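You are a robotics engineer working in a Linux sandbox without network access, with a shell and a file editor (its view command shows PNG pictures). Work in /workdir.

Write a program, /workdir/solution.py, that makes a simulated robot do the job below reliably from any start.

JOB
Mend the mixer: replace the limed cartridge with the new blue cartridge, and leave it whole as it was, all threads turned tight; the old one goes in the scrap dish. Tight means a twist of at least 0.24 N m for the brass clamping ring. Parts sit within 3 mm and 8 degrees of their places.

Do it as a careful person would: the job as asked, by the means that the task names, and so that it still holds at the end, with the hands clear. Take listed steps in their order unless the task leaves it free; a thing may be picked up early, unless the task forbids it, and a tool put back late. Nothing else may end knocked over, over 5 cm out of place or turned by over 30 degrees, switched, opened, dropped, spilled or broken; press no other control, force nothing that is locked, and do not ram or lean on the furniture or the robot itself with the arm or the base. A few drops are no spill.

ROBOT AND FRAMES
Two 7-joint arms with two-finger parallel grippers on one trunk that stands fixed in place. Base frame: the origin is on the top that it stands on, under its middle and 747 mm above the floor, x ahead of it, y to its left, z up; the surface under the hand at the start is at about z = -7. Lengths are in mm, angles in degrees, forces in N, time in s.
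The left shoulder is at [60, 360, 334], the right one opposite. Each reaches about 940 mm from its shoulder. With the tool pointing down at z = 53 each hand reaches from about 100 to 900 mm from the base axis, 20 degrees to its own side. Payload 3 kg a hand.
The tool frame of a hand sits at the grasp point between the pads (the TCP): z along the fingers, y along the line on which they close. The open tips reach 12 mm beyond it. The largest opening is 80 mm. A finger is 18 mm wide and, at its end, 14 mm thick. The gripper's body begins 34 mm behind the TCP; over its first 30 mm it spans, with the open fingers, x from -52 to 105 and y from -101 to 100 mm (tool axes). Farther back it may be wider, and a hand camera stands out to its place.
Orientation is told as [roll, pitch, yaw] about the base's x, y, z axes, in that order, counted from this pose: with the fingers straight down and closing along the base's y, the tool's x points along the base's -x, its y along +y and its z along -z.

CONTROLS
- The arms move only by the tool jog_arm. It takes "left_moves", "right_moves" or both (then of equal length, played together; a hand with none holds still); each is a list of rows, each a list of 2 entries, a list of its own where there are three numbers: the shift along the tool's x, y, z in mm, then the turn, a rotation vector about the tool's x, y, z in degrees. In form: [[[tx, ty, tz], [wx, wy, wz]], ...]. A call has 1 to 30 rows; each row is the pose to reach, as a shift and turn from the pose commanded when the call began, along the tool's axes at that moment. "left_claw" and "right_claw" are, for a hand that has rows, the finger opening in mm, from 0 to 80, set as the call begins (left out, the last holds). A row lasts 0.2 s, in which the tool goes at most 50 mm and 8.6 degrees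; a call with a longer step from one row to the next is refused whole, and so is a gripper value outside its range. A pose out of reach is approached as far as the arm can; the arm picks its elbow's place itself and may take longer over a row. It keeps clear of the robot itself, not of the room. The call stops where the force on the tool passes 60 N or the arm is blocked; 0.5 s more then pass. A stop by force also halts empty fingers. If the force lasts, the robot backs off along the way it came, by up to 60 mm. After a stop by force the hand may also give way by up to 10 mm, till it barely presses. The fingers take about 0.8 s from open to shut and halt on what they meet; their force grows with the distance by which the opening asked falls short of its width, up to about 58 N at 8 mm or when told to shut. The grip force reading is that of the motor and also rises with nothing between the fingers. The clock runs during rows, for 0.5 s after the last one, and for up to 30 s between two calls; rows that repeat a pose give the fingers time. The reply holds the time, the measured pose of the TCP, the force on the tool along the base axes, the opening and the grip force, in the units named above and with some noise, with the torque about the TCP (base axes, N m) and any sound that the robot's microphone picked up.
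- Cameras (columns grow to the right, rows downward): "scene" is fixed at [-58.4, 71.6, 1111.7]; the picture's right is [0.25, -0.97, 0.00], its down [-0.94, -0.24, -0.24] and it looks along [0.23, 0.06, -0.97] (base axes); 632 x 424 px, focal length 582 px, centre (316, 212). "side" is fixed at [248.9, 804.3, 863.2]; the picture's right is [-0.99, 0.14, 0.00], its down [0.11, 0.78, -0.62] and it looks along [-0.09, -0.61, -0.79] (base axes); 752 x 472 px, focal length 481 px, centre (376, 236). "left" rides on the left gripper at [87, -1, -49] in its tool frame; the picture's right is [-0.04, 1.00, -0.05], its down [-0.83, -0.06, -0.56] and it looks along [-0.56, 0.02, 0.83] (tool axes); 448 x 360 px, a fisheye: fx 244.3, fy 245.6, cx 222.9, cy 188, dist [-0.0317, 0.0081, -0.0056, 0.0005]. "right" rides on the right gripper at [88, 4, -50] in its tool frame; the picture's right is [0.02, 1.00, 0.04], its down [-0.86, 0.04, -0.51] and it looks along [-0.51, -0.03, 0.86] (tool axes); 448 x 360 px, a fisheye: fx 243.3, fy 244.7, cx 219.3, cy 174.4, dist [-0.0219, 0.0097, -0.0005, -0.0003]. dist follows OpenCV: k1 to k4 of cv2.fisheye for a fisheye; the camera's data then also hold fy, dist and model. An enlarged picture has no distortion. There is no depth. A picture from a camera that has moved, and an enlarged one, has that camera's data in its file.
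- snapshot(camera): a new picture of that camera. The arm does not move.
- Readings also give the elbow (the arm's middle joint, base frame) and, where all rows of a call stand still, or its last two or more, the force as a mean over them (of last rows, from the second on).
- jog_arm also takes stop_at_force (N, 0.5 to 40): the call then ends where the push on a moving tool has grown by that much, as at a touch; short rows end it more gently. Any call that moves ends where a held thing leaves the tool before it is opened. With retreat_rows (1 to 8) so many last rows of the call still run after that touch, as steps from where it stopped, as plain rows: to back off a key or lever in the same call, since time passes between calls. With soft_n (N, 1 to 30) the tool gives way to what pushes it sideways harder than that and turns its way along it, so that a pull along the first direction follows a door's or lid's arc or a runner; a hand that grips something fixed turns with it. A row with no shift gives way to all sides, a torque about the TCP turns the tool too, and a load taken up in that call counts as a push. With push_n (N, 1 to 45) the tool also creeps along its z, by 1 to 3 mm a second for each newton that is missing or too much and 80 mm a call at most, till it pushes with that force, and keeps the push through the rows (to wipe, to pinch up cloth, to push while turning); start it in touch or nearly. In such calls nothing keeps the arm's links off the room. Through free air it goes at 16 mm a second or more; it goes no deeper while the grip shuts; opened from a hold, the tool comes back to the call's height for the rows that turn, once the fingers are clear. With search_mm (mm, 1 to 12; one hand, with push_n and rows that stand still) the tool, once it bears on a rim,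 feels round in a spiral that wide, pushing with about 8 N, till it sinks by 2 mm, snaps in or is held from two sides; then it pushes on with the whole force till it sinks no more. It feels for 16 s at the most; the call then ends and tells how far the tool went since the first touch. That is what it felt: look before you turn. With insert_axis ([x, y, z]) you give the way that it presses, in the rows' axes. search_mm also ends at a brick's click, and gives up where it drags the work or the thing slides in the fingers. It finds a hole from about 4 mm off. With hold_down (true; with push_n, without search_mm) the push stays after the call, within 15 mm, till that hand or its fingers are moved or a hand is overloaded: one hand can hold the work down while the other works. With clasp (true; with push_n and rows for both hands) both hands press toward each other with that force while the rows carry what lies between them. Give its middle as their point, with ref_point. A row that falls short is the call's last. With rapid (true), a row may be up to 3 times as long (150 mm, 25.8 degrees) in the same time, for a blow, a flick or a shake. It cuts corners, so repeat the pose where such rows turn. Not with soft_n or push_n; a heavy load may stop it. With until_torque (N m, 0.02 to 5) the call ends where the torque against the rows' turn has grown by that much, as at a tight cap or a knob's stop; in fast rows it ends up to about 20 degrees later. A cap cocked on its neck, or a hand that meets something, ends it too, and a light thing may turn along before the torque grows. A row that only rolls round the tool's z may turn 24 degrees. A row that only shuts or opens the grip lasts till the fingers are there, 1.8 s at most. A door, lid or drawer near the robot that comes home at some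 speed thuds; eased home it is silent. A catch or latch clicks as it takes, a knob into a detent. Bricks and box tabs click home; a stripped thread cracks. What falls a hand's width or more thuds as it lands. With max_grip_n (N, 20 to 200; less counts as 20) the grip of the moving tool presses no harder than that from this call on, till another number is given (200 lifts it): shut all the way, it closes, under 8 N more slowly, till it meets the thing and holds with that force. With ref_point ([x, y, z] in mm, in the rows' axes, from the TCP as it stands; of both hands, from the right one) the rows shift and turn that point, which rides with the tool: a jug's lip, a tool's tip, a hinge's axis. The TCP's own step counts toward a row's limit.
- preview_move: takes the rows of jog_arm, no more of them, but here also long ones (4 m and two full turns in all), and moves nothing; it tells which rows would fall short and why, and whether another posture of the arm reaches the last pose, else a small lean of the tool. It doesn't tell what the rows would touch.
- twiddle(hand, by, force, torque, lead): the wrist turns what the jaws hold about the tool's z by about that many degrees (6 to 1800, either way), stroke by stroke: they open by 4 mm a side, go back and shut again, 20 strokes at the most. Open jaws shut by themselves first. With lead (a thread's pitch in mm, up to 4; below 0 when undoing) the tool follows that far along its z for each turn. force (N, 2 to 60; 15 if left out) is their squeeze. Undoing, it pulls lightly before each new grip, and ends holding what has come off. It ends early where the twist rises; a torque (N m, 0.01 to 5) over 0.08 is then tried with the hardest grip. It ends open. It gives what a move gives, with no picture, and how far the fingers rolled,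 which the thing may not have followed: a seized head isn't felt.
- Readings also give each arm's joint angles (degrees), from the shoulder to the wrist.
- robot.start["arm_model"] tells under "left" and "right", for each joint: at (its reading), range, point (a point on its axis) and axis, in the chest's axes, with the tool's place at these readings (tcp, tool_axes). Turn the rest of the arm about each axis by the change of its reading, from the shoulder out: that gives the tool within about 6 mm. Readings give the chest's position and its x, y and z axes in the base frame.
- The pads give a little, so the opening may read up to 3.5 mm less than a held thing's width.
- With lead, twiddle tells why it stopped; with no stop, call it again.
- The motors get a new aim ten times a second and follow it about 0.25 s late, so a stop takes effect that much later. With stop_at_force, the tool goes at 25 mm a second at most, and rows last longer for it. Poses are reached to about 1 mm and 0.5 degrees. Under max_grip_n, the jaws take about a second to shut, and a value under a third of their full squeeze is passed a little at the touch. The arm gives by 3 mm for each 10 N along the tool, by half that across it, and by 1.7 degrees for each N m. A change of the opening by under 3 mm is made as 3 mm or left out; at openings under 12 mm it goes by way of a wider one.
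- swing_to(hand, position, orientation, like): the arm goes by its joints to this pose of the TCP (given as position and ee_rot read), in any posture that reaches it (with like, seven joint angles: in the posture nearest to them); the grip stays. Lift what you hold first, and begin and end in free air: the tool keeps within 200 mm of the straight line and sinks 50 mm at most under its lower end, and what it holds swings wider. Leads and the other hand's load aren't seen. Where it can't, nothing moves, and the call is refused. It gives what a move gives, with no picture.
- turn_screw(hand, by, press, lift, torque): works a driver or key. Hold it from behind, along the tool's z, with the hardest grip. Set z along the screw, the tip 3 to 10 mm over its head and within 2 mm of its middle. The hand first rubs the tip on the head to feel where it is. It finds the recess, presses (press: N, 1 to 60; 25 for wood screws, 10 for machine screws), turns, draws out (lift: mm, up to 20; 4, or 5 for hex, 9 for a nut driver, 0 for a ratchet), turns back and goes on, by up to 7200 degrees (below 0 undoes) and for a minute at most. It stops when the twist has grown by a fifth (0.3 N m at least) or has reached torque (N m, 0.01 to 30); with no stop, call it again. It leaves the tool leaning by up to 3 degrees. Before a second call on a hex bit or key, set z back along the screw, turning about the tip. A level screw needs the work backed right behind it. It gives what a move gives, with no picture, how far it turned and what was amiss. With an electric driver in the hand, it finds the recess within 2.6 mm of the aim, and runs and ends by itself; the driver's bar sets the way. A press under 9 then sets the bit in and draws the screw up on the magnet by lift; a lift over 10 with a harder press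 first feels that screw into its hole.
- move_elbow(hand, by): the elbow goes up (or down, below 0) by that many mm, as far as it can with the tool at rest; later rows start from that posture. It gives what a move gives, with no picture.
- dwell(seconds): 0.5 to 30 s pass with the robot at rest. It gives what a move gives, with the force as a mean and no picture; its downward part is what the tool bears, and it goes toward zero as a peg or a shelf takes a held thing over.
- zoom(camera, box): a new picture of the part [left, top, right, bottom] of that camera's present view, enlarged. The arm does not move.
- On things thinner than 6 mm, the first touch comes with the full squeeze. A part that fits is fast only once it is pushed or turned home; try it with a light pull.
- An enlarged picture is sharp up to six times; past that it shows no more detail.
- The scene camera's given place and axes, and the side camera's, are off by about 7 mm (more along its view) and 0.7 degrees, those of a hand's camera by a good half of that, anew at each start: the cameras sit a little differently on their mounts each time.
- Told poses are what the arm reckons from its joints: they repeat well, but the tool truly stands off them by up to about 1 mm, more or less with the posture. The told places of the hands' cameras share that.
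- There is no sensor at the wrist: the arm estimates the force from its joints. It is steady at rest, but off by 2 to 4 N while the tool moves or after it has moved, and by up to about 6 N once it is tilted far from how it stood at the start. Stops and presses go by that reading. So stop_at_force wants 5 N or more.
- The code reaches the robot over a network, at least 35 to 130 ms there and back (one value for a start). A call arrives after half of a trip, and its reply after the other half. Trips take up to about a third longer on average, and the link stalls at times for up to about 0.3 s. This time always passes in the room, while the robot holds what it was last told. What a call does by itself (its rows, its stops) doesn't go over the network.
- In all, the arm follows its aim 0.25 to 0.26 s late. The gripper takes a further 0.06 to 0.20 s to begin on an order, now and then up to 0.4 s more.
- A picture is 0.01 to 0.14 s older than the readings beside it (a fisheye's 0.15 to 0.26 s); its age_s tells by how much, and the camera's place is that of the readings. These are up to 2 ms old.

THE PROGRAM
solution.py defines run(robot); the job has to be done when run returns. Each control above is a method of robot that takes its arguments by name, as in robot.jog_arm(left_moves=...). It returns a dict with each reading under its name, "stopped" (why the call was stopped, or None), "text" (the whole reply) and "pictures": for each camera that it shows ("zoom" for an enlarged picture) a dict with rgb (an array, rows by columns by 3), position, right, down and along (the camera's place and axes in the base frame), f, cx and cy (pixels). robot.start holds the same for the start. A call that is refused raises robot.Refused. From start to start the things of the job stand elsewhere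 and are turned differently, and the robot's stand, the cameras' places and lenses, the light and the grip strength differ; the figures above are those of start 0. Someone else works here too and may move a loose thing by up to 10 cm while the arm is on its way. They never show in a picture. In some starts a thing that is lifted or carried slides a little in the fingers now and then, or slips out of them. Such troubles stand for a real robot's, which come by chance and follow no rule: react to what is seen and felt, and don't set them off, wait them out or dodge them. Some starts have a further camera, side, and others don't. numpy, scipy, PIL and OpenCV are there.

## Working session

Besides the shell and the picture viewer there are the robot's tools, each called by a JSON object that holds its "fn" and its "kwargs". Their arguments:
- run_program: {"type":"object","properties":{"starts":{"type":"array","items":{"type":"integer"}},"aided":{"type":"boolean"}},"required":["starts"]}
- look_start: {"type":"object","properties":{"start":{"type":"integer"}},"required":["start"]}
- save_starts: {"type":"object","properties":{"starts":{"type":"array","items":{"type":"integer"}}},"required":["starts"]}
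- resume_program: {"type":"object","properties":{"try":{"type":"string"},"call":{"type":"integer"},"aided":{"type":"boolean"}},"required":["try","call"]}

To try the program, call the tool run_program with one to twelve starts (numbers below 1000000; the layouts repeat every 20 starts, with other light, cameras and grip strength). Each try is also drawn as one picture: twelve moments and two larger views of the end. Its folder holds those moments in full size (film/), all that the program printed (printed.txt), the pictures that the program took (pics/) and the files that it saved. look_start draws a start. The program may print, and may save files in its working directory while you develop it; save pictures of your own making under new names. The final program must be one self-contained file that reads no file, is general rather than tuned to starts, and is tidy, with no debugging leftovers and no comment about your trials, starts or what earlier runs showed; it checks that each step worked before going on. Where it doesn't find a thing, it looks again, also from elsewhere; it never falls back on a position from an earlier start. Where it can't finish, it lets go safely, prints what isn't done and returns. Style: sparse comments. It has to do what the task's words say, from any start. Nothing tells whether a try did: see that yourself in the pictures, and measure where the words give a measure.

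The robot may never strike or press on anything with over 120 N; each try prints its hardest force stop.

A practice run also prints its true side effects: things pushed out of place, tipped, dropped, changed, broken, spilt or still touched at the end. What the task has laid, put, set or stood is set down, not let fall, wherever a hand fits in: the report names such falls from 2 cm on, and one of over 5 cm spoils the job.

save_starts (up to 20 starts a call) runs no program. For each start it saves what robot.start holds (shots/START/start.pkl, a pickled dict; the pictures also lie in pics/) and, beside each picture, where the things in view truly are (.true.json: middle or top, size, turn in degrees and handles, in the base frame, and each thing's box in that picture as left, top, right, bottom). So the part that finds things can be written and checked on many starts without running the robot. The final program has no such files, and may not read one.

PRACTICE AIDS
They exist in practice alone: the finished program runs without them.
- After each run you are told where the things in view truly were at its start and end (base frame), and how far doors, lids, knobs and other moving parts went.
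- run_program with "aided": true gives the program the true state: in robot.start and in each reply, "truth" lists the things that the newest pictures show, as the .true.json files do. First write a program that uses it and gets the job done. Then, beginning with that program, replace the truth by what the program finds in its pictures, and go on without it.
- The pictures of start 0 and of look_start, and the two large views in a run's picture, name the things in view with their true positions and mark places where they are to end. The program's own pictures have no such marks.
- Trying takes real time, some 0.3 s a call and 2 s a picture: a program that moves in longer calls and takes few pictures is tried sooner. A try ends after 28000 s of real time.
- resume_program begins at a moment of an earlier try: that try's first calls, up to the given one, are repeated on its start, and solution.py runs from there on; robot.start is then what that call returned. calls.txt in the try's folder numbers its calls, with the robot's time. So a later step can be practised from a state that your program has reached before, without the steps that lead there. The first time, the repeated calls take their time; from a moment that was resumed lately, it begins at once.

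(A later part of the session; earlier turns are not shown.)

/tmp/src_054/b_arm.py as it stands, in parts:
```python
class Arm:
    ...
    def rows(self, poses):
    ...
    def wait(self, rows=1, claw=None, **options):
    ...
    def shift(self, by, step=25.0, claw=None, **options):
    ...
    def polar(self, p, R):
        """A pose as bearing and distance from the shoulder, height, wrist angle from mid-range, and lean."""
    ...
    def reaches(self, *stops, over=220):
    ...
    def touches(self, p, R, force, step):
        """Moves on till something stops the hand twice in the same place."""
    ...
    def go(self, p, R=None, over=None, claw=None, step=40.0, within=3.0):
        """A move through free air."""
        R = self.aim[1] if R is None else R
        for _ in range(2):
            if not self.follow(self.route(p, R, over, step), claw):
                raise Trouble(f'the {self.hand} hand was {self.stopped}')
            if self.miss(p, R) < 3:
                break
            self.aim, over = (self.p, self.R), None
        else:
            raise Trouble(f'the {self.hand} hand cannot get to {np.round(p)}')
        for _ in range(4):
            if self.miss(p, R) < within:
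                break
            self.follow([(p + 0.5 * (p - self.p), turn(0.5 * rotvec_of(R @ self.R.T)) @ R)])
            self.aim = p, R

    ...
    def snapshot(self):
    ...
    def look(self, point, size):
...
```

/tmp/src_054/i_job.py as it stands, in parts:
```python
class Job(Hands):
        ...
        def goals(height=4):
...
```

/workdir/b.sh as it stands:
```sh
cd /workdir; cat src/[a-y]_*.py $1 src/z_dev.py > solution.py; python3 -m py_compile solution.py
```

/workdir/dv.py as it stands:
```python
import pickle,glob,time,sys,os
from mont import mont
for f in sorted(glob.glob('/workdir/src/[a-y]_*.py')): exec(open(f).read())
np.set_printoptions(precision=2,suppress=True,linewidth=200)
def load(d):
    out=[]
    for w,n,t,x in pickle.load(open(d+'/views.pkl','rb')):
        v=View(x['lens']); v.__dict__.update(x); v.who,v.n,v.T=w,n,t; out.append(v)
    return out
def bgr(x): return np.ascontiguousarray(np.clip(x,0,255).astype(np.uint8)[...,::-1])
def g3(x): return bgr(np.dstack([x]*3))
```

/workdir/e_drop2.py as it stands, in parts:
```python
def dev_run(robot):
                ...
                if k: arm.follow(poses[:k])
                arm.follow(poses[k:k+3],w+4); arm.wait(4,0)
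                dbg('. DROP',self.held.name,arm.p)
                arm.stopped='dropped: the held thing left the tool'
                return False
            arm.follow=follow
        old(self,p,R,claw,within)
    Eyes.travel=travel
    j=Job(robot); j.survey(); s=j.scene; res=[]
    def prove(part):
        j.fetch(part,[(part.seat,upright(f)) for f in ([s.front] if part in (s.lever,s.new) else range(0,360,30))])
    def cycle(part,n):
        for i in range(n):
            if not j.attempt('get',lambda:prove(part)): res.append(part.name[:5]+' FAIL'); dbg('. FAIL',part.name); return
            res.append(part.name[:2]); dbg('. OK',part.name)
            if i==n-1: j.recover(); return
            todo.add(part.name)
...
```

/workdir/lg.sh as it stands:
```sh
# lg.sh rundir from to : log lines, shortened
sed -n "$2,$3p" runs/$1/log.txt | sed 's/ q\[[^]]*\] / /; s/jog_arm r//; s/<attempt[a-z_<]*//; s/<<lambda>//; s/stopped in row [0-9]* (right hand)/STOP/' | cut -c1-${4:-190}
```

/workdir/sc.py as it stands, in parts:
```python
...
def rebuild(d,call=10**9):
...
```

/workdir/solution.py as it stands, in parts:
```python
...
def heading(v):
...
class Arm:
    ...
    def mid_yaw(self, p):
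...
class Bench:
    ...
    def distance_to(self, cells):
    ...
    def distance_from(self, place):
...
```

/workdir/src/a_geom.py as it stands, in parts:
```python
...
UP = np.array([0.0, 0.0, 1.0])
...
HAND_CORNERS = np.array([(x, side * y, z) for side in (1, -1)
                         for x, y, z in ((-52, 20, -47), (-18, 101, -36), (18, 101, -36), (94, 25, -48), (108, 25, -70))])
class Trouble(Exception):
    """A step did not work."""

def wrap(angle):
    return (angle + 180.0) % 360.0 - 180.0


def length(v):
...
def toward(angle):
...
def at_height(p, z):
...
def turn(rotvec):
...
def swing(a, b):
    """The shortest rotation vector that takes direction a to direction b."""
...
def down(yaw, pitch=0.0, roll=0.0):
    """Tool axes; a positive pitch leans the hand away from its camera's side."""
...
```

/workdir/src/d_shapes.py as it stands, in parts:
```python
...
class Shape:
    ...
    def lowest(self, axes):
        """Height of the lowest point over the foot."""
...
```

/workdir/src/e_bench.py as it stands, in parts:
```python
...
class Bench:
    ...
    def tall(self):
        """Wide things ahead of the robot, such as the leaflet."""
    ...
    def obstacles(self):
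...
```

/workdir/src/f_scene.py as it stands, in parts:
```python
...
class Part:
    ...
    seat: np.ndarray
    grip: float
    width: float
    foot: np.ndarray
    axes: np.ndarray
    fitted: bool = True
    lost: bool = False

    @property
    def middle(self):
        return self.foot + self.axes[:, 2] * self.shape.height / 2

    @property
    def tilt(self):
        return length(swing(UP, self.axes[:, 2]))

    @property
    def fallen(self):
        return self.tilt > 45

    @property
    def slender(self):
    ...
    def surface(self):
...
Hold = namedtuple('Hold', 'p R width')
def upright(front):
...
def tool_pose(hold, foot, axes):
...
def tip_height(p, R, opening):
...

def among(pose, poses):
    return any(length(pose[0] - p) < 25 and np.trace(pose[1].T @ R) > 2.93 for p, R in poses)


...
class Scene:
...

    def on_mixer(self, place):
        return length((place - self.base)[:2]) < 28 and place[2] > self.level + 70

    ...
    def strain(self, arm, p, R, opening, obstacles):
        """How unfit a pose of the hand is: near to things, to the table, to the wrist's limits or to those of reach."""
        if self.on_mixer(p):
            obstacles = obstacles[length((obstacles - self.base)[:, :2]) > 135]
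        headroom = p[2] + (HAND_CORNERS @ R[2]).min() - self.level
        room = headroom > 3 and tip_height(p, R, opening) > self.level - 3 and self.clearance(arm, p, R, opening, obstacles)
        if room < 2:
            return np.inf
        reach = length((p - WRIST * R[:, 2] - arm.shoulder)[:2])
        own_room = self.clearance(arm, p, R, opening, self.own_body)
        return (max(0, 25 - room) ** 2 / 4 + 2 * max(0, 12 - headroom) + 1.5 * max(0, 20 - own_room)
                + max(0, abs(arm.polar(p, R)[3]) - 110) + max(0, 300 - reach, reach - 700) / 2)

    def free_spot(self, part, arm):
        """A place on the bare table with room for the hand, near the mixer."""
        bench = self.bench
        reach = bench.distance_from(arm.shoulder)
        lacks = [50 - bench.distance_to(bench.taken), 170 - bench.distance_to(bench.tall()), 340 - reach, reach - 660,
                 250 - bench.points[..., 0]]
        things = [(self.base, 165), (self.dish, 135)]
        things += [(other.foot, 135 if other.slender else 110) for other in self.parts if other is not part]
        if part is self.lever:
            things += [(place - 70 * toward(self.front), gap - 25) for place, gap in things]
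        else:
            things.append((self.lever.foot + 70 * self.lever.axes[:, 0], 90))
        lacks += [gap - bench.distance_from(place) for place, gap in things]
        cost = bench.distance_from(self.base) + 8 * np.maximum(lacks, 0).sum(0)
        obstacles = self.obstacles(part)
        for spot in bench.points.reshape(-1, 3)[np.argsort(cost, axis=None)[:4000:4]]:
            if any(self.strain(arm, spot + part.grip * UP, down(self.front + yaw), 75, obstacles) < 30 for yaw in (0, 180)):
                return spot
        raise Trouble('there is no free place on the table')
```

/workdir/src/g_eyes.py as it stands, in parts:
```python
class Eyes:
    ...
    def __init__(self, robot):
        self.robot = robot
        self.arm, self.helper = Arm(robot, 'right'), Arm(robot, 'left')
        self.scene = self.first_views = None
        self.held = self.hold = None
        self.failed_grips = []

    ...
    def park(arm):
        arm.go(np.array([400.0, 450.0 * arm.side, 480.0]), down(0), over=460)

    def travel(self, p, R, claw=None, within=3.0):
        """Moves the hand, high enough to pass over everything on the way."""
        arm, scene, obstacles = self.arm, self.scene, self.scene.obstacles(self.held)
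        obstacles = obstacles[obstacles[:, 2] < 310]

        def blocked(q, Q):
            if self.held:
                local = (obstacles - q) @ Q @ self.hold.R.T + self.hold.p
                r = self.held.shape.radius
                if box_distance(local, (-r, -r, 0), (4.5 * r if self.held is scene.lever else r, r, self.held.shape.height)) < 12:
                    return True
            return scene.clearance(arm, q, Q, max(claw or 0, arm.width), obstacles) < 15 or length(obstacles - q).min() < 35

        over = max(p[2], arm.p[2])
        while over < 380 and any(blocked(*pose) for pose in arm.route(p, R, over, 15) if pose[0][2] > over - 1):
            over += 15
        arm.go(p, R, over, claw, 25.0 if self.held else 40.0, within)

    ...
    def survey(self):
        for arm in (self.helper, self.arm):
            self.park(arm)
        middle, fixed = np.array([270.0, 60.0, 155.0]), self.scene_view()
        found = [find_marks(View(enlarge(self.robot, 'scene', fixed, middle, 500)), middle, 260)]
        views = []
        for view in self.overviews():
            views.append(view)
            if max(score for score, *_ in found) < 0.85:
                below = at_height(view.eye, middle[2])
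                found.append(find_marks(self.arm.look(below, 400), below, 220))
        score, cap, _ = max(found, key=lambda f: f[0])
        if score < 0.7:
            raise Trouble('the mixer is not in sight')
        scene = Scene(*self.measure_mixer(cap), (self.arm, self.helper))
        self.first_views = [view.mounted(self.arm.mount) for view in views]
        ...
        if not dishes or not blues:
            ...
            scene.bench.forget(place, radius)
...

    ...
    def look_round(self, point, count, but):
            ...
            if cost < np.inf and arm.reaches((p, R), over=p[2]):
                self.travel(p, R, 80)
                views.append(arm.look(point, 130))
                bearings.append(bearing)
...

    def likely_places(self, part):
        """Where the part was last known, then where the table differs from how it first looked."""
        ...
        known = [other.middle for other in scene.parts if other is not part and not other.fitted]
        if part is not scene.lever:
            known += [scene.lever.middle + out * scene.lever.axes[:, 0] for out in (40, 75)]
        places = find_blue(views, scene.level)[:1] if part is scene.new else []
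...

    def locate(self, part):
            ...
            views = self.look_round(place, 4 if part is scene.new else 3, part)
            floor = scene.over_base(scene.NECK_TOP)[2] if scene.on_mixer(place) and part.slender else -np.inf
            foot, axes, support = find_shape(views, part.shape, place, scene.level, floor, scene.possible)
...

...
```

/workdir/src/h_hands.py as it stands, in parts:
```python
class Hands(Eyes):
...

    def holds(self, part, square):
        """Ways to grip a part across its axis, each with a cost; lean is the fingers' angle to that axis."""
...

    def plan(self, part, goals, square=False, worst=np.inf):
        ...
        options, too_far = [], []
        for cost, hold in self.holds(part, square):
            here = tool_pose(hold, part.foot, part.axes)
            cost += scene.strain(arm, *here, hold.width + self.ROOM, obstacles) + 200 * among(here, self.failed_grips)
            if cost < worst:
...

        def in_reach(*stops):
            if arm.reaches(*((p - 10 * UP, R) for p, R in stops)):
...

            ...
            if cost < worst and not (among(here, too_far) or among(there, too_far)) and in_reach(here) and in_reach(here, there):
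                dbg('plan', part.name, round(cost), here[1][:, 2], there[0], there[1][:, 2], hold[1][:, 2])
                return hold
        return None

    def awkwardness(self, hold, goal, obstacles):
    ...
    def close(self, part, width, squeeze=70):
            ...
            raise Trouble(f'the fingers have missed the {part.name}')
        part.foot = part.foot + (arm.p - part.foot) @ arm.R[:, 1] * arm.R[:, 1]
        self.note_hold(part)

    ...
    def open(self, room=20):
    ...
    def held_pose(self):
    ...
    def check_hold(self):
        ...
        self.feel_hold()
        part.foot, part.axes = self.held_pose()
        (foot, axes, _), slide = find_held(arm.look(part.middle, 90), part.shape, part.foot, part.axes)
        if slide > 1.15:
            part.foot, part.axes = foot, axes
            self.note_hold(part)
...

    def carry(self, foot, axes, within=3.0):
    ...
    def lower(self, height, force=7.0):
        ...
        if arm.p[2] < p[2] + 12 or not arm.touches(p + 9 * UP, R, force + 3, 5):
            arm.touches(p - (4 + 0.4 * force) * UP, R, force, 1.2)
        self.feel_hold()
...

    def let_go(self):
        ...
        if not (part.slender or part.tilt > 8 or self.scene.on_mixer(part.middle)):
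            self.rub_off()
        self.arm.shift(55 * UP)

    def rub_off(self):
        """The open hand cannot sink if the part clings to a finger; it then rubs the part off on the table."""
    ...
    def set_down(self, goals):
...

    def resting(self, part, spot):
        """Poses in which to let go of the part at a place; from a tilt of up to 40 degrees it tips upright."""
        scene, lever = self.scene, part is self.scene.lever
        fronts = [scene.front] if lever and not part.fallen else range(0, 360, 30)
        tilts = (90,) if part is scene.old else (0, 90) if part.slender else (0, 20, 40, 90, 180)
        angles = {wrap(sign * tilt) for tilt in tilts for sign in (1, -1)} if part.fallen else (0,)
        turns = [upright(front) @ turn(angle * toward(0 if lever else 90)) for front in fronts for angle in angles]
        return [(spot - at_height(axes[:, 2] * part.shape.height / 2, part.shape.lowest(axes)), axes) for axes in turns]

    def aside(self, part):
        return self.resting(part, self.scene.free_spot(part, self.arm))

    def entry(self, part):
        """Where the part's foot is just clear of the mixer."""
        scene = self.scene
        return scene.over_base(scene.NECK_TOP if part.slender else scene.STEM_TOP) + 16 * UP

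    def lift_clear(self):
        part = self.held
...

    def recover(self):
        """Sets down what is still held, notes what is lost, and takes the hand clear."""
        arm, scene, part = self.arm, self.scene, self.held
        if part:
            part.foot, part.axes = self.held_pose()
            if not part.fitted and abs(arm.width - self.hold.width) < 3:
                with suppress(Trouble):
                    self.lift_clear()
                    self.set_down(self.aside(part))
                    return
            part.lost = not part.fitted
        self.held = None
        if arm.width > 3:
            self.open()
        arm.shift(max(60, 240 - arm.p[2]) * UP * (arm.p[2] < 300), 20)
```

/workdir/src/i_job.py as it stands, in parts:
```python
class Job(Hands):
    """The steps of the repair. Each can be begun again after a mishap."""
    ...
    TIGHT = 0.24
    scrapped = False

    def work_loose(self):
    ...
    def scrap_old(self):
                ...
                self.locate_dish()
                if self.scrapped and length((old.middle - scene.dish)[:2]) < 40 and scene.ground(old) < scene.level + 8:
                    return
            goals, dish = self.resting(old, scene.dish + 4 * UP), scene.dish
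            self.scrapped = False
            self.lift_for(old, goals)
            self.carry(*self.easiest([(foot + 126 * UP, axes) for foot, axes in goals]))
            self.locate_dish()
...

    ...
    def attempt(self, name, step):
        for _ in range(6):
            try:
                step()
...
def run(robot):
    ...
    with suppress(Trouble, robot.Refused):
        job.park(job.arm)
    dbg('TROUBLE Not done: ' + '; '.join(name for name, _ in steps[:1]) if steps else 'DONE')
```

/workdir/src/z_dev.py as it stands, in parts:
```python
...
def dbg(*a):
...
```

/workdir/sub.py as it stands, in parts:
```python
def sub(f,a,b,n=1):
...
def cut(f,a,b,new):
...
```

```bash
cd /workdir && python3 ev.py 056_start74 lever 30 | sed -n 9,26p; grep -n "T basin" runs/056_start74/log.txt | cut -c1-100; cat > t32.py <<'E'
from sc import *
h,sc,arm,V=rebuild('056_start76',70)
def show(part):
    t=time.time(); obs=sc.obstacles(part); goals=h.aside(part); best={}; n=0
    for cost,hold in h.holds(part,False):
        here=tool_pose(hold,part.foot,part.axes); cost+=sc.strain(arm,*here,hold.width+14,obs)
        if cost<np.inf:
            n+=1
            for g in goals:
                c=cost+h.awkwardness(hold,g,obs); k=round(length(swing(UP,g[1][:,2])))
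                if c<np.inf: best.setdefault(k,[]).append((round(c),round(length(swing(-UP,here[1][:,2]))),round(length(swing(-UP,tool_pose(hold,*g)[1][:,2])))))
    print(part.name,round(part.tilt),n,len(obs),round(time.time()-t,1),{k:(len(v),min(v)) for k,v in best.items()})
for part in (sc.lever,sc.ring,sc.shroud):
  for tilt in (90,180):
    f,a=part.foot,part.axes
    part.axes=upright(10)@turn(tilt*toward(0 if part is sc.lever else 90))
    if part is sc.lever and tilt==90: part.axes=part.axes@upright(-8)
    part.foot=np.array([383,12,sc.level-part.shape.lowest(part.axes)]); show(part); part.foot,part.axes=f,a
E
python3 t32.py
```

```text
181/137 locate lever [438 39 13] [-1 0 0] 0.49 T [424 71 10] y-89 t90
186/141 plan lever 91 [0.4 -0.1 -0.9] [424 27 15] [0 0.4 -0.9] [0 0.9 -0.4]
224/165 locate lever [404 64 -3.9] [0 0 1] 0.2 T [377 74 8] y-11 t180
240/180 locate lever [371 42 19] [0 0 -1] 0.49 T [377 74 8] y-11 t180
251/190 plan lever 272 [-0.6 0.1 -0.8] [413 35 16] [0.8 0 -0.6] [0 -0.6 0.8]
275/203 set 5.7
288/214 locate lever [399 30 19] [0 0 -1] 0.48 T [403 -2 8] y-173 t180
293/218 plan lever 221 [-0.6 -0.1 -0.8] [434 40 16] [-0.7 -0.4 -0.6] [0 0.6 0.8]
302/224 ! lever does not come up
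319/240 locate lever [394 29 19] [0 0 -1] 0.47 T [402 -2 8] y-165 t180
324/244 plan lever 220 [-0.6 -0.2 -0.8] [434 40 16] [-0.7 -0.4 -0.6] [0 0.6 0.8]
361/269 locate lever [434 45 13] [-0.9 -0.5 0] 0.55 T [407 66 10] y-58 t90
366/273 plan lever 56 [0.4 0 -0.9] [432 38 9.7] [-0.6 -0.4 -0.7] [0 0.9 -0.4]
395/289 set -5.1
411/300 locate lever [449 44 -4.7] [0 0 1] 0.16 T [401 120 8] y90 t180
430/318 locate lever [434 120 19] [0 0 -1] 0.57 T [401 120 8] y90 t180
435/322 plan lever 222 [0 0.6 -0.8] [434 40 16] [-0.7 -0.4 -0.6] [0 0.6 0.8]
475/347 locate lever [437 38 13] [-1 0 0] 0.53 T [423 70 10] y-89 t90
1194:        T basin mixer leaflet [488.0, 443.0, 134.0] y-81.0 t0 z[-5.0, 273.0]
lever 90 0 2883 0.1 {}
lever 180 13 2883 0.3 {180: (127, (370, 18, 18))}
ring 90 5 2939 0.2 {40: (29, (188, 0, 50)), 90: (59, (283, 6, 6))}
ring 180 5 2939 0.2 {180: (58, (419, 6, 6))}
shroud 90 6 2879 0.2 {40: (45, (175, 0, 50)), 90: (68, (275, 0, 0)), 20: (11, (150, 24, 46))}
shroud 180 9 2879 0.3 {180: (90, (378, 12, 12)), 90: (5, (313, 36, 55))}
```

```bash
cd /workdir && sh lg.sh 056_start74 103 130 150 | grep -v preview; echo; sh lg.sh 056_start74 187 214 150 | grep -v preview
```

```text
85 travel<travel<take<pick_up  t142.8 {'right_claw': 52.1} p[412.4, 129.8, 72.7] [-0.2, -36.7, 104.2] F[0.7, -2.7, -2.1] Tz-0.15 w51.9/0.0  
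86 take<pick_up<lift_for<put_aside zoom
####   still lever [-0.3  1.1  0.6] 0.49
87 take<pick_up<lift_for<put_aside  t146.4 {'stop_at_force': 12} p[413.0, 129.7, 22.1] [-0.2, -36.6, 104.2] F[-0.7, -0.2, -0.9] Tz-0.09 w51.9/0.1  
88 take<pick_up<lift_for<put_aside  t147.4  p[413.2, 129.9, 18.3] [-0.2, -36.6, 104.2] F[-0.9, -0.3, 0.1] Tz-0.08 w51.9/0.2  
89 close<take<pick_up<lift_for  t148.8 {'max_grip_n': 70, 'right_claw': 0.0} p[413.1, 129.8, 18.2] [-0.2, -36.6, 104.2] F[-1.2, -0.8, 0.8] Tz-0.1 w37.
        T mixer lever [443.0, 139.0, 8.0] y-77.0 t180 z[-5.0, 20.0]
90 lift_clear<pick_up<lift_for<put_aside  t150.2  p[412.9, 130.0, 38.7] [-0.2, -36.6, 104.2] F[-0.9, -1.3, -2.1] Tz-0.16 w37.8/31.2  
        T mixer lever [443.0, 139.0, 28.0] y-77.0 t180 z[15.0, 41.0]
91 check_hold<lift_clear<pick_up<lift_for zoom
####   hold 19 [-1.3  0.2 -0. ] [-0.   0.6 -0.1] 0.54 0.7
93 travel<travel<carry<set_down  t155.8  p[436.2, 34.8, 46.6] [0.0, 53.6, 0.2] F[-0.9, -1.7, -0.5] Tz-0.35 w37.8/31.8  
        T mixer lever [424.0, 3.0, 49.0] y162.0 t123 z[16.0, 81.0]
94 check_hold<carry<set_down<put_aside zoom
####   hold 19 [-1.   0.5 -0.8] [-0.  -0.8  2.8] 0.31 0.0
95 lower<set_down<put_aside<take_off  t158.3 {'stop_at_force': 10.0} p[436.5, 34.7, 25.5] [0.0, 53.6, 0.3] F[0.1, -1.0, 0.6] Tz-0.27 w37.8/31.3  
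        T mixer lever [424.0, 3.0, 28.0] y162.0 t123 z[-5.0, 60.0]
96 lower<set_down<put_aside<take_off  t160.5 {'stop_at_force': 7.0} p[436.6, 34.7, 20.7] [0.0, 53.6, 0.3] F[-0.6, -1.2, 1.5] Tz-0.07 w37.8/31.0 STOP: 
        T mixer lever [424.0, 3.0, 23.0] y162.0 t123 z[-10.0, 55.0]
97 lower<set_down<put_aside<take_off  t161.9 {'stop_at_force': 7.0} p[436.8, 34.5, 20.7] [0.0, 53.8, 0.3] F[-0.5, -1.6, 1.9] Tz-0.07 w37.8/31.0 STOP: 
        T mixer lever [424.0, 3.0, 23.0] y162.0 t122 z[-10.0, 55.0]
####   set 4.2
98 open<let_go<set_down<put_aside  t163.0 {'right_claw': 57.8} p[436.2, 35.5, 20.5] [0.0, 53.8, 0.3] F[-1.0, -0.7, 1.3] Tz-0.08 w57.7/0.1  
        T mixer lever [421.0, 0.0, 8.0] y176.0 t180 z[-5.0, 20.0]
99 let_go<set_down<put_aside<take_off  t164.2  p[435.9, 34.6, 75.8] [-0.1, 53.8, 0.3] F[0.2, -0.2, -1.1] Tz-0.1 w57.7/0.0  
101 travel<travel<look_round<locate  t167.8 {'right_claw': 80.0} p[392.8, 30.4, 163.9] [0.0, 0.1, -0.1] F[0.4, 1.0, -0.5] Tz0.0 w80.0/0.0  

142 travel<travel<take<pick_up  t253.4 {'right_claw': 52.1} p[431.3, 40.3, 73.1] [10.3, 23.8, -175.7] F[0.1, 0.7, 2.4] Tz-0.09 w51.9/0.0  
143 take<pick_up<lift_for<put_aside zoom
####   still lever [-0.2  0.1  0. ] 0.59
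144 take<pick_up<lift_for<put_aside  t257.0 {'stop_at_force': 12} p[431.8, 40.0, 21.8] [10.2, 23.8, -175.7] F[-0.2, -1.0, 1.3] Tz0.05 w51.9/0.0  
145 take<pick_up<lift_for<put_aside  t258.0  p[432.3, 40.1, 18.7] [10.2, 23.8, -175.8] F[0.9, -0.2, 2.3] Tz0.01 w51.9/0.1  
        T mixer lever [424.0, 71.0, 10.0] y-78.0 t91 z[-15.0, 36.0]
146 close<take<pick_up<lift_for  t259.8 {'max_grip_n': 70, 'right_claw': 0.0} p[432.1, 40.1, 18.7] [10.1, 23.7, -175.9] F[0.1, 0.1, 1.5] Tz0.04 w37.8/
        T mixer lever [424.0, 71.0, 10.0] y-80.0 t91 z[-15.0, 36.0]
147 lift_clear<pick_up<lift_for<put_aside  t261.0  p[431.4, 39.9, 38.3] [10.1, 23.7, -175.9] F[0.3, -0.5, -0.6] Tz-0.01 w37.8/31.1  
        T mixer lever [423.0, 71.0, 30.0] y-80.0 t91 z[4.0, 55.0]
148 check_hold<lift_clear<pick_up<lift_for zoom
####   hold 19 [-1.  -0.5  0. ] [ 0.   0.8 -1. ] 0.51 0.4
150 travel<travel<carry<set_down  t264.7  p[433.0, 34.8, 46.0] [0.1, -25.8, -179.7] F[-0.1, -1.2, -1.1] Tz-0.18 w37.8/31.0  
        T mixer lever [425.0, 67.0, 49.0] y177.0 t42 z[25.0, 73.0]
151 check_hold<carry<set_down<put_aside zoom
####   hold 19 [-0.3 -0.2 -0.7] [-0.   1.5 -0.5] 0.52 0.6
152 lower<set_down<put_aside<fetch  t267.2 {'stop_at_force': 10.0} p[432.8, 34.4, 24.0] [0.2, -25.7, -179.7] F[-1.0, -0.1, -0.2] Tz-0.05 w37.8/30.8  
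        T mixer lever [425.0, 66.0, 27.0] y177.0 t42 z[3.0, 51.0]
153 lower<set_down<put_aside<fetch  t270.2 {'stop_at_force': 7.0} p[432.7, 34.6, 15.0] [0.2, -25.8, -179.7] F[-0.4, -0.5, 0.9] Tz-0.01 w37.8/31.0 STOP
        T mixer lever [425.0, 67.0, 18.0] y177.0 t42 z[-6.0, 42.0]
154 lower<set_down<put_aside<fetch  t271.6 {'stop_at_force': 7.0} p[432.9, 34.6, 14.9] [0.3, -26.0, -179.9] F[0.2, -0.2, 0.7] Tz0.02 w37.8/30.6 STOP: 
        T mixer lever [425.0, 67.0, 18.0] y177.0 t41 z[-6.0, 42.0]
####   set -0.5
155 open<let_go<set_down<put_aside  t272.8 {'right_claw': 57.8} p[432.9, 34.6, 14.8] [0.3, -26.0, -179.9] F[0.2, 0.1, 0.3] Tz0.01 w57.7/0.6  
        T mixer lever [421.0, 73.0, 9.0] y-163.0 t43 z[-25.0, 42.0]
156 let_go<set_down<put_aside<fetch  t274.1  p[432.4, 34.2, 69.7] [0.3, -26.0, -179.9] F[0.2, -0.9, 0.5] Tz-0.17 w57.7/0.1  
        T mixer lever [377.0, 74.0, 8.0] y-11.0 t180 z[-5.0, 20.0]
```

```bash
cd /workdir && python3 - <<'E'
import re,numpy as np
o=[]
for i,l in enumerate(open('runs/056_start74/log.txt'),1):
    m=re.search(r' r t.* p(\[.*?\]) (\[.*?\]) F(\[.*?\])',l)
    if m and i<1200:
        p=np.array(eval(m[1])); o.append((round(np.linalg.norm((p-[484,434,0])[:2])),i,l.split()[1][:40],m[1],m[2],m[3]))
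for x in sorted(o)[:5]: print(x)
E
sh lg.sh 056_start75 566 574 220; grep -n "^40[5-9] " runs/056_start75/log.txt | grep -o "q\[.*"
```

```text
(312, 106, 'take<pick_up<lift_for<put_aside', '[413.0, 129.7, 22.1]', '[-0.2, -36.6, 104.2]', '[-0.7, -0.2, -0.9]')
(312, 107, 'take<pick_up<lift_for<put_aside', '[413.2, 129.9, 18.3]', '[-0.2, -36.6, 104.2]', '[-0.9, -0.3, 0.1]')
(312, 108, 'close<take<pick_up<lift_for', '[413.1, 129.8, 18.2]', '[-0.2, -36.6, 104.2]', '[-1.2, -0.8, 0.8]')
(312, 110, 'lift_clear<pick_up<lift_for<put_aside', '[412.9, 130.0, 38.7]', '[-0.2, -36.6, 104.2]', '[-0.9, -1.3, -2.1]')
(313, 103, 'travel<travel<take<pick_up', '[412.4, 129.8, 72.7]', '[-0.2, -36.7, 104.2]', '[0.7, -2.7, -2.1]')
405 look_round<locate<fetch<prove preview_move right every row is in reach
406 travel<travel<look_round<locate  t610.4 {'right_claw': 80.0} p[217.7, 198.4, 177.0] [0.0, 0.0, 30.2] F[0.1, 1.3, 1.9] Tz-0.04 w80.1/0.0  
407 look_round<locate<fetch<prove zoom
408 look_round<locate<fetch<prove preview_move right every row is in reach
409 travel<travel<look_round<locate  t612.9 {'right_claw': 80.0} p[222.4, 210.2, 222.6] [-0.4, -1.0, 49.9] F[1.0, 1.1, 0.6] Tz0.06 w80.1/0.1  
410 travel<travel<look_round<locate  t613.7 {'right_claw': 80.0} p[222.4, 210.1, 222.6] [-0.4, -1.0, 49.8] F[1.1, 1.0, 0.7] Tz0.06 w80.1/0.1  
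#### ! get: the right hand cannot get to [254. 296. 163.]
411 open<recover  t614.5 {'right_claw': 80.0} p[222.3, 210.1, 222.6] [-0.4, -1.0, 49.8] F[1.0, 1.0, 0.7] Tz0.06 w80.1/0.0  
412 recover  t615.3  p[222.3, 210.1, 222.6] [-0.4, -1.0, 49.8] F[1.1, 1.1, 0.6] Tz0.06 w80.1/0.1  
q[56, 18, 19, 120, -9, 43, 50]  
q[53, 16, 22, 117, -9, 48, 30]  
```

```bash
cd /workdir && cat > /tmp/p.py <<'E'
import sys; sys.path.insert(0,'/workdir')
from sub import *
sub('g_eyes.py','450.0 * arm.side, 480.0]), down(0), over=460)','450.0 * arm.side, 590.0]), down(0), over=460)')
cut('g_eyes.py','''                self.travel(p, R, 80)
                views.append''','    def likely_places','''                with suppress(OutOfReach):
                    self.travel(p, R, 80)
                    views.append(arm.look(point, 130))
                    bearings.append(bearing)
            if len(views) == count:
                break
        return views

''')
sub('a_geom.py','''

def wrap(''','''

class OutOfReach(Trouble):
    """The arm fell short of a pose."""


def wrap(''')
sub('b_arm.py',"raise Trouble(f'the {self.hand} hand cannot get to","raise OutOfReach(f'the {self.hand} hand cannot get to")
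sub('g_eyes.py','''            floor = scene.over_base''','''            if len(views) < 2:
                continue
            floor = scene.over_base''')
sub('g_eyes.py','''        if part is not scene.lever:
            known +=''','''        known += list(scene.bench.points[::4, ::4][scene.bench.tall()[::4, ::4]])
        if part is not scene.lever:
            known +=''')
cut('h_hands.py','    def holds','        def in_reach','''    def grips(self, part, square):
        """Cost, point between the pads, tool axes and width of the ways to grip a part, in its own frame."""
        def across(cost, height, width, spins, leans, back=0):
            for spin, lean in product(spins, {sign * lean for lean in leans for sign in (1, -1)}):
                R = down(spin + 180, lean)
                yield cost + abs(wrap(spin)) / 40, Hold((height + min(abs(lean), 30) / 12) * UP - back * R[:, 2], R, width)

        lever, leans = part is self.scene.lever, (0,) if square else (0, 25, 40, 60)
        spins = (0, 180) if lever or part.tilt > 25 else range(15, 360, 30)
        if not part.fallen:
            yield from across(0, part.grip, part.width, spins, leans)
            if part.slender:
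                yield from across(18, part.grip + 9, part.width, spins, leans)
        elif part.slender:
            yield from across(0, part.grip, part.width, spins, range(24, 103, 6), 2)
            yield from across(30, 16, 2 * part.shape.radius, spins, range(66, 181, 6))
        else:
            yield from across(0, 2, part.width, (90, 270) if lever and not part.inverted else spins, range(66, 181, 3), 4)
        if lever and not square:
            for out, roll, spin, lean in product((50, 74), range(0, 360, 90), (0, 180), (-25, 0, 25, 45)):
                point, width = np.array([out, 0, 24]) * self.scene.scale, (6 if roll % 180 else 16) * self.scene.scale
                yield 40 + out / 4, Hold(point, turn(roll * toward(0)) @ down(spin, lean), width)

    def holds(self, part, square):
        """The grips, raised where the hand would meet the ground; each with its cost and the tool's pose."""
        ground = self.scene.ground(part)
        turns = range(0, 180, 30 if part.inverted and part is not self.scene.lever else 180)
        for (cost, hold), angle in product(self.grips(part, square), turns):
            axes = part.axes @ upright(angle)
            p, R = tool_pose(hold, part.foot, axes)
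            rise = max(0, ground + 1.5 - tip_height(p, R, hold.width + self.ROOM), self.scene.level + 4 - hand_height(p, R))
            if rise < 11:
                slant = length(swing(-UP, R[:, 2]))
                yield cost + slant / 3 + rise, hold._replace(p=hold.p + rise * axes[2]), (p + rise * UP, R)

    def plan(self, part, goals, square=False, worst=np.inf):
        """A hold on the part that the hand can take both here and at one of the goal poses, or None."""
        arm, scene, obstacles = self.arm, self.scene, self.scene.obstacles(part)
        options, too_far = [], []
        for cost, hold, here in self.holds(part, square):
            cost += scene.strain(arm, *here, hold.width + self.ROOM, obstacles) + 200 * among(here, self.failed_grips)
            if cost < worst:
                options += [(cost + self.awkwardness(hold, goal, obstacles), hold, here, tool_pose(hold, *goal)) for goal in goals]

''')
sub('h_hands.py','''hold[1][:, 2])
                return hold''','''hold[1][:, 2])
                part.axes = here[1] @ hold.R.T
                return hold''')
sub('h_hands.py',"dbg('plan', part.name, round(cost), here[1][:, 2], there[0], there[1][:, 2], hold[1][:, 2])","dbg('plan', part.name, round(cost), 'slants', [round(length(swing(-UP, x[1][:, 2]))) for x in (here, there)], 'tilt', round(length(swing(UP, there[1] @ hold.R[2]))), there[0].round(), hold.p.round())")
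sub('h_hands.py','(arm.p - part.foot) @ arm.R[:, 1] * arm.R[:, 1]','(arm.p - arm.aim[0]) @ arm.R[:, 1] * arm.R[:, 1]')
sub('h_hands.py','''            self.rub_off()
        self.arm.shift(55 * UP)''','''            self.rub_off()
        if part is self.scene.lever and part.tilt > 8:
            self.arm.shift(-35 * self.arm.R[:, 2], 8)
        self.arm.shift(55 * UP)''')
cut('h_hands.py','    def resting(','    def aside(','''    def resting(self, part, spot):
        """Poses in which to let go of the part at a place; from a tilt under 60 degrees it tips upright."""
        scene, lever = self.scene, part is self.scene.lever
        tilts = (0,)
        if part.slender and part.fallen:
            tilts = (90, -90) if part is scene.old else (0, 90, -90)
        elif part.inverted:
            tilts = (-48, -54, 180) if lever else (50, -50, 57, -57, 90, -90, 180)
        elif part.fallen:
            tilts = (20, -20, 35, -35, 90, -90)
        poses = []
        for tilt, front in product(tilts, [scene.front] if lever and not part.fallen else range(0, 360, 30)):
            axes = upright(front) @ turn(tilt * toward(0 if lever and not part.inverted else 90))
            gap = 15 if 45 < abs(tilt) < 60 else 0
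            poses.append((spot - at_height(axes[:, 2] * part.shape.height / 2, part.shape.lowest(axes) - gap), axes))
        return poses

''')
sub('f_scene.py','''    @property
    def slender''','''    @property
    def inverted(self):
        return self.tilt > 135

    @property
    def slender''')
sub('f_scene.py','''def among(''','''def hand_height(p, R):
    return p[2] + (HAND_CORNERS @ R[2]).min()


def among(''')
sub('f_scene.py','headroom = p[2] + (HAND_CORNERS @ R[2]).min() - self.level','headroom = hand_height(p, R) - self.level')
sub('h_hands.py',"arm.touches(p - (4 + 0.4 * force) * UP, R, force, 1.2)","arm.touches(p - min(4 + 0.4 * force, hand_height(p, R) - self.scene.level - 1) * UP, R, force, 1.2)")
E
python3 /tmp/p.py; sed -i 's/for cost,hold in h.holds/for cost,hold,here in h.holds/; s/here=tool_pose(hold,part.foot,part.axes); //; s/^for part in (sc.lever/sc.lever.foot=sc.lever.seat\nfor part in (sc.lever/' t32.py; python3 t32.py;  sed -i 's/383,12,/430,-100,/' t32.py; python3 t32.py
```

```text
lever 90 10 2883 0.3 {90: (84, (237, 8, 0))}
lever 180 33 2883 0.6 {180: (302, (369, 15, 15))}
ring 90 12 2939 0.4 {20: (12, (53, 24, 46)), 35: (63, (76, 15, 40)), 90: (142, (186, 15, 15))}
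ring 180 84 2939 1.9 {90: (92, (221, 33, 57)), 180: (730, (371, 24, 24))}
shroud 90 12 2879 0.4 {20: (18, (50, 24, 46)), 35: (69, (74, 12, 43)), 90: (143, (184, 12, 12))}
shroud 180 123 2879 2.8 {90: (355, (196, 33, 57)), 180: (1135, (366, 18, 18))}
lever 90 62 2883 1.2 {90: (615, (185, 8, 0)), 35: (72, (76, 12, 46)), 20: (11, (56, 25, 46))}
lever 180 66 2883 1.0 {180: (644, (360, 0, 0))}
ring 90 42 2939 0.9 {20: (12, (53, 24, 46)), 35: (80, (73, 9, 46)), 90: (473, (180, 0, 0))}
ring 180 321 2939 6.0 {90: (150, (221, 33, 57)), 180: (3192, (362, 3, 3))}
shroud 90 45 2879 1.0 {20: (18, (50, 24, 46)), 35: (94, (72, 6, 49)), 90: (508, (180, 0, 0))}
shroud 180 373 2879 7.6 {90: (596, (196, 33, 57)), 180: (3803, (360, 0, 0))}
```

```bash
cd /workdir && cat > t33.py <<'E'
from sc import *
h,sc,arm,V=rebuild('056_start76',70); sc.lever.foot=sc.lever.seat
for part in (sc.lever,sc.ring,sc.shroud):
    f,a=part.foot,part.axes
    part.axes=upright(10)@turn(180*toward(0)); part.foot=np.array([430,-100,sc.level+part.shape.height]); obs=sc.obstacles(part); goals=h.aside(part)
    seen=set()
    for cost,hold,here in h.holds(part,False):
        sl=round(length(swing(-UP,here[1][:,2])))
        if sl>=48 and sl not in seen and hold.width>30 and here[1][2,0]>0:
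            r=[]
            for g in goals[::12]:
                p,R=tool_pose(hold,*g); t=round(length(swing(UP,g[1][:,2]))); s2=round(length(swing(-UP,R[:,2])))
                if t<60 and s2<95: r.append((t,s2,round(R[2,0],1),round(p[2]-sc.level),round(hand_height(p,R)-sc.level)))
            if r: seen.add(sl); print(part.name,sl,round(here[0][2]-sc.level),r)
    part.foot,part.axes=f,a
E
python3 t33.py
```

```text
lever 48 25 [(48, 84, np.float64(-1.0), 33, -67), (54, 78, np.float64(-1.0), 35, -56)]
lever 51 25 [(48, 81, np.float64(-1.0), 34, -62), (54, 75, np.float64(-1.0), 35, -51)]
lever 54 24 [(48, 78, np.float64(-1.0), 34, -57), (54, 72, np.float64(-1.0), 35, -46)]
lever 57 24 [(48, 75, np.float64(-1.0), 34, -52), (54, 69, np.float64(-0.9), 35, -40)]
lever 60 26 [(48, 72, np.float64(-1.0), 33, -48), (54, 66, np.float64(-0.9), 35, -36)]
lever 63 29 [(48, 69, np.float64(-0.9), 31, -45), (54, 63, np.float64(-0.9), 33, -32)]
lever 66 32 [(48, 66, np.float64(-0.9), 29, -41), (54, 60, np.float64(-0.9), 31, -28)]
ring 48 16 [(50, 82, np.float64(-1.0), 32, -65), (57, 75, np.float64(-1.0), 34, -52)]
ring 51 16 [(50, 79, np.float64(-1.0), 32, -61), (57, 72, np.float64(-1.0), 34, -47)]
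ring 54 18 [(50, 76, np.float64(-1.0), 31, -57), (57, 69, np.float64(-0.9), 33, -43)]
shroud 48 23 [(50, 82, np.float64(-1.0), 38, -59), (57, 75, np.float64(-1.0), 40, -47)]
shroud 51 22 [(50, 79, np.float64(-1.0), 38, -55), (57, 72, np.float64(-1.0), 40, -41)]
shroud 54 22 [(50, 76, np.float64(-1.0), 38, -50), (57, 69, np.float64(-0.9), 40, -36)]
shroud 57 22 [(50, 73, np.float64(-1.0), 38, -44), (57, 66, np.float64(-0.9), 40, -30)]
shroud 60 26 [(50, 70, np.float64(-0.9), 36, -41), (57, 63, np.float64(-0.9), 38, -26)]
shroud 63 29 [(50, 67, np.float64(-0.9), 34, -38), (57, 60, np.float64(-0.9), 37, -22)]
shroud 66 32 [(50, 64, np.float64(-0.9), 32, -34), (57, 57, np.float64(-0.8), 35, -18)]
```

```bash
cd /workdir && cat > e.py <<'E'

def dev_run(robot):
    j=Job(robot); a,b=j.arm,j.helper; j.park(b); j.park(a)
    for c,bear in ((np.array([430.,-40,400]),90),):
        res={}
        for arm,s in ((a,1),(b,-1)):
            for roll in range(0,360,30):
                z=s*toward(bear); R=turn(roll*toward(bear))@np.column_stack([UP,np.cross(z,UP),z])
                res[arm.hand,roll]=(c-z*10,R); print(arm.hand[0],roll,round(arm.polar(c,R)[3]),int(arm.reaches((c-z*90,R),(c-z*10,R),over=None)),end=' | ')
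            print()
    p,R=res['right',0]; a.go(p,R,claw=42); print(a.p,a.reply['right_joint angles'])
    p,R=res['left',90 if abs(b.polar(*res['left',90])[3])<abs(b.polar(*res['left',270])[3]) else 270]
    b.go(p-90*R[:,2],R,claw=60); print(b.p,b.reply['left_joint angles'])
    print(robot.preview_move(**b.rows([(p-k*R[:,2],R) for k in range(80,-21,-10)]))['text'][:300])
    print(b.touches(p+4*R[:,2],R,10,5),b.p,b.force); b.wait(2,42); print(b.width,b.p)
    robot.snapshot(camera='scene'); a.wait(2,60); a.shift(-60*a.R[:,2]); print(a.p)
E
sh b.sh e.py
```

```text
(no output)
```

{"fn": "run_program", "kwargs": {"starts": [71], "aided": true}}

```text
start 71: the program ran to its end; ended at 30 s after 29 calls; force stops 0; side effects: none; picture: runs/057_start71/film.png
truly, at the start (base frame, mm): blue cartridge middle [162.0, -99.0, 33.0], turned -84.0 degrees; chrome shroud middle [288.0, 96.0, 113.0], turned -89.0 degrees; mixer lever middle [255.0, 95.0, 145.0], turned -89.0 degrees; scrap dish top [319.0, -75.0, 0.0], turned -92.0 degrees; basin mixer leaflet middle [572.0, 296.0, 138.0], turned -103.0 degrees
truly, at the end (base frame, mm): blue cartridge middle [162.0, -99.0, 33.0], turned -84.0 degrees; chrome shroud middle [288.0, 96.0, 113.0], turned -89.0 degrees; mixer lever middle [255.0, 95.0, 145.0], turned -89.0 degrees; scrap dish top [319.0, -75.0, 0.0], turned -92.0 degrees; red scrap dish middle [319.0, -75.0, 7.0], turned -92.0 degrees
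r 0 -176 0 | r 30 154 0 | r 60 124 0 | r 90 94 0 | r 120 64 1 | r 150 34 1 | r 180 4 1 | r 210 -26 1 | r 240 -56 1 | r 270 -86 1 | r 300 -116 1 | r 330 -146 1 | 
l 0 -178 0 | l 30 -148 0 | l 60 -118 0 | l 90 -88 0 | l 120 -58 1 | l 150 -28 1 | l 180 2 1 | l 210 32 1 | l 240 62 1 | l 270 92 1 | l 300 122 1 | l 330 152 0 | 
[429.9 -50.4 400.1] [16.3, -17.3, 2.0, 149.9, 103.0, 77.1, 46.2]
[430.3  59.8 399.8] [103.1, -73.6, -70.2, 153.9, 51.8, 13.1, -207.7]
every row is in reach
False [430.2 -34.3 399.5] [ 3.4  3.7 -0.6]
42.0 [430.2 -34.2 399.5]
[ 429.6 -110.4  399.6]
calls 29 time 29.7
```

```bash
cd /workdir && cat > /tmp/p.py <<'E'
import sys; sys.path.insert(0,'/workdir')
from sub import *
sub('g_eyes.py',"""        self.arm, self.helper = Arm(robot, 'right'), Arm(robot, 'left')
""","""        self.right, self.left = Arm(robot, 'right'), Arm(robot, 'left')
        self.arm = self.right
""")
sub('g_eyes.py','for arm in (self.helper, self.arm):','for arm in (self.left, self.right):')
sub('g_eyes.py','(self.arm, self.helper))','(self.right, self.left))')
sub('g_eyes.py','''    def travel(self''','''    def change_to(self, arm):
        idle, self.arm = self.arm, arm
        if idle is not arm:
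            self.park(idle)

    def travel(self''')
cut('h_hands.py','''        lever, leans = part is''','        if lever and not square','''        lever, leans = part is self.scene.lever, (0,) if square else (0, 25, 40, 60)
        spins = (0, 180) if lever or 25 < part.tilt < 135 else range(15, 360, 30)
        if not part.fallen:
            yield from across(0, part.grip, part.width, spins, leans)
            if part.slender:
                yield from across(18, part.grip + 9, part.width, spins, leans)
        elif part.slender:
            yield from across(0, part.grip, part.width, spins, range(24, 103, 6), 2)
            yield from across(30, 16, 2 * part.shape.radius, spins, range(66, 181, 6))
        else:
            leans = range(120, 181, 20) if part.inverted else range(66, 130, 6)
            yield from across(0, 2, part.width, (90, 270) if lever else spins, leans, 4)
''')
cut('h_hands.py','    def holds','    def plan','''    def holds(self, part, square):
        """The grips with their costs, raised where the hand would meet the ground."""
        ground = self.scene.ground(part)
        for cost, hold in self.grips(part, square):
            p, R = tool_pose(hold, part.foot, part.axes)
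            rise = max(0, ground + 1.5 - tip_height(p, R, hold.width + self.ROOM), self.scene.level + 4 - hand_height(p, R))
            if rise < 9:
                yield cost + length(swing(-UP, R[:, 2])) / 3 + rise, hold._replace(p=hold.p + rise * part.axes[2])

''')
sub('h_hands.py','''        for cost, hold, here in self.holds(part, square):
''','''        for cost, hold in self.holds(part, square):
            here = tool_pose(hold, part.foot, part.axes)
''')
sub('h_hands.py','''                part.axes = here[1] @ hold.R.T
''','')
sub('h_hands.py',"min(4 + 0.4 * force, hand_height(p, R) - self.scene.level - 1) * UP","(4 + 0.4 * force) * UP")
cut('h_hands.py','    def resting(','    def entry','''    def resting(self, part, spot):
        """Poses in which to let go of the part at a place; from the small tilts it tips upright."""
        scene, lever = self.scene, part is self.scene.lever
        tilts = (0,)
        if part.slender and part.fallen:
            tilts = (90, -90) if part is scene.old else (0, 90, -90)
        elif part.fallen:
            tilts = (180,) if part.inverted else (20, -20, 35, -35, 90, -90)
        fronts = [scene.front] if lever and not part.fallen else range(0, 360, 30)
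        turns = [upright(front) @ turn(tilt * toward(0 if lever else 90)) for tilt in tilts for front in fronts]
        return [(spot - at_height(axes[:, 2] * part.shape.height / 2, part.shape.lowest(axes)), axes) for axes in turns]

    def aside(self, part):
        return self.resting(part, self.scene.free_spot(part, {self.arm, self.right}))

    def turn_over(self):
        """The left hand takes the part, held by its foot, from the other end and stands it on the table."""
        giver, taker, part = self.right, self.left, self.held
        spin = 0 if part is self.scene.lever else heading(self.hold.R[:, 1])
        for roll, flip in product((0, 30, -30, 60, -60, 90, -90, 120, -120, 150, -150, 180), (0, 180)):
            meeting = np.array([520.0, 0.0, 470.0]), turn(-90 * toward(0)) @ upright(90 + roll - heading(self.hold.R[:, 0]))
            hold = Hold(part.grip * UP, down(spin + flip), part.width)
            if giver.reaches(tool_pose(self.hold, *meeting), over=470) and taker.reaches(tool_pose(hold, *meeting), over=None):
                break
        else:
            raise Trouble('the hands cannot meet')
        self.carry(*meeting, 0.7)
        p, R = tool_pose(hold, *self.held_pose())
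        taker.go(p - 110 * R[:, 2], R, claw=hold.width + 20)
        if not taker.touches(p - 4 * R[:, 2], R, 10, 5):
            taker.go(p, R, within=0.8)
            taker.wait(2, 0, max_grip_n=70)
        taken = abs(taker.width - hold.width) < 3
        leaver = giver if taken else taker
        leaver.wait(2, leaver.width + 20)
        leaver.shift(-110 * leaver.R[:, 2])
        self.park(leaver)
        if not taken:
            raise Trouble(f'the left hand has missed the {part.name}')
        self.arm, self.hold, part.axes = taker, hold._replace(width=taker.width), upright(0)
        taker.go(p, down(taker.mid_yaw(p)), step=20)
        self.set_down(self.aside(part))
        self.change_to(giver)

''')
sub('h_hands.py','''        part.foot, part.axes = self.held_pose()
        (foot, axes, _), slide''','''        part.foot, part.axes = self.held_pose()
        if arm is self.left:
            return 0.0
        (foot, axes, _), slide''')
cut('h_hands.py','    def recover',None,'''    def recover(self):
        """Sets down what is still held, notes what is lost, and takes the hands clear."""
        arm, part = self.arm, self.held
        self.park(self.left if arm is self.right else self.right)
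        if part:
            part.foot, part.axes = self.held_pose()
            if not part.fitted and abs(arm.width - self.hold.width) < 3:
                with suppress(Trouble):
                    self.lift_clear()
                    self.set_down(self.aside(part))
            part.lost = self.held is part and not part.fitted
        self.held = None
        if arm.width > 3:
            self.open(20 if part else 6)
        arm.shift(max(60, 240 - arm.p[2]) * UP * (arm.p[2] < 300), 20)
        self.change_to(self.right)
''')
cut('f_scene.py','    def free_spot','        things = [','''    def free_spot(self, part, arms):
        """A place on the bare table with room for the hands, near the mixer."""
        bench = self.bench
        lacks = [50 - bench.distance_to(bench.taken), 170 - bench.distance_to(bench.tall()), 250 - bench.points[..., 0]]
        lacks += [abs(bench.distance_from(arm.shoulder) - 500) - 160 for arm in arms]
''')
sub('f_scene.py','''            if any(self.strain(arm, spot + part.grip * UP, down(self.front + yaw), 75, obstacles) < 30 for yaw in (0, 180)):''',
'''            poses = [(spot + part.grip * UP, down(self.front + yaw)) for yaw in (0, 180)]
            if all(any(self.strain(arm, *pose, 75, obstacles) < 30 for pose in poses) for arm in arms):''')
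sub('i_job.py','job.park(job.arm)','job.park(job.right)')
sub('i_job.py','''            goals, dish = self.resting(old, scene.dish + 4 * UP), scene.dish
''','''            goals, dish = self.resting(old, scene.dish + 4 * UP), scene.dish
            if scene.in_dish(old) and (self.scrapped or not self.plan(old, goals)):
                return
''')
sub('i_job.py','''                if self.scrapped and length((old.middle - scene.dish)[:2]) < 40 and scene.ground(old) < scene.level + 8:
                    return
''','')
sub('f_scene.py','''    def on_mixer(''','''    def in_dish(self, part):
        outline = self.rim[:, :2].astype(np.float32)
        within = all(cv2.pointPolygonTest(outline, tuple(point[:2]), True) > -3 for point in part.surface())
        return within and self.ground(part) < self.level + 8

    def on_mixer(''')
E
python3 /tmp/p.py; sed -i 's/^    j=Job(robot); j.survey()/    Job.TRIES=3; j=Job(robot); j.survey()/' e_drop2.py; python3 - <<'E'
import sys; sys.path.insert(0,'/workdir')
from sub import *
sub('i_job.py','for _ in range(6):\n            try:','for _ in range(self.TRIES):\n            try:')
sub('i_job.py','    scrapped = False\n','    TRIES = 6\n    scrapped = False\n')
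E
(echo "SALT,COUNT,NAMES=0,1,['lever','shroud','ring','old','new']"; cat e_drop2.py) > e.py; sh b.sh e.py; python3 -m pyflakes solution.py 2>/dev/null | head
```

```text
(no output)
```

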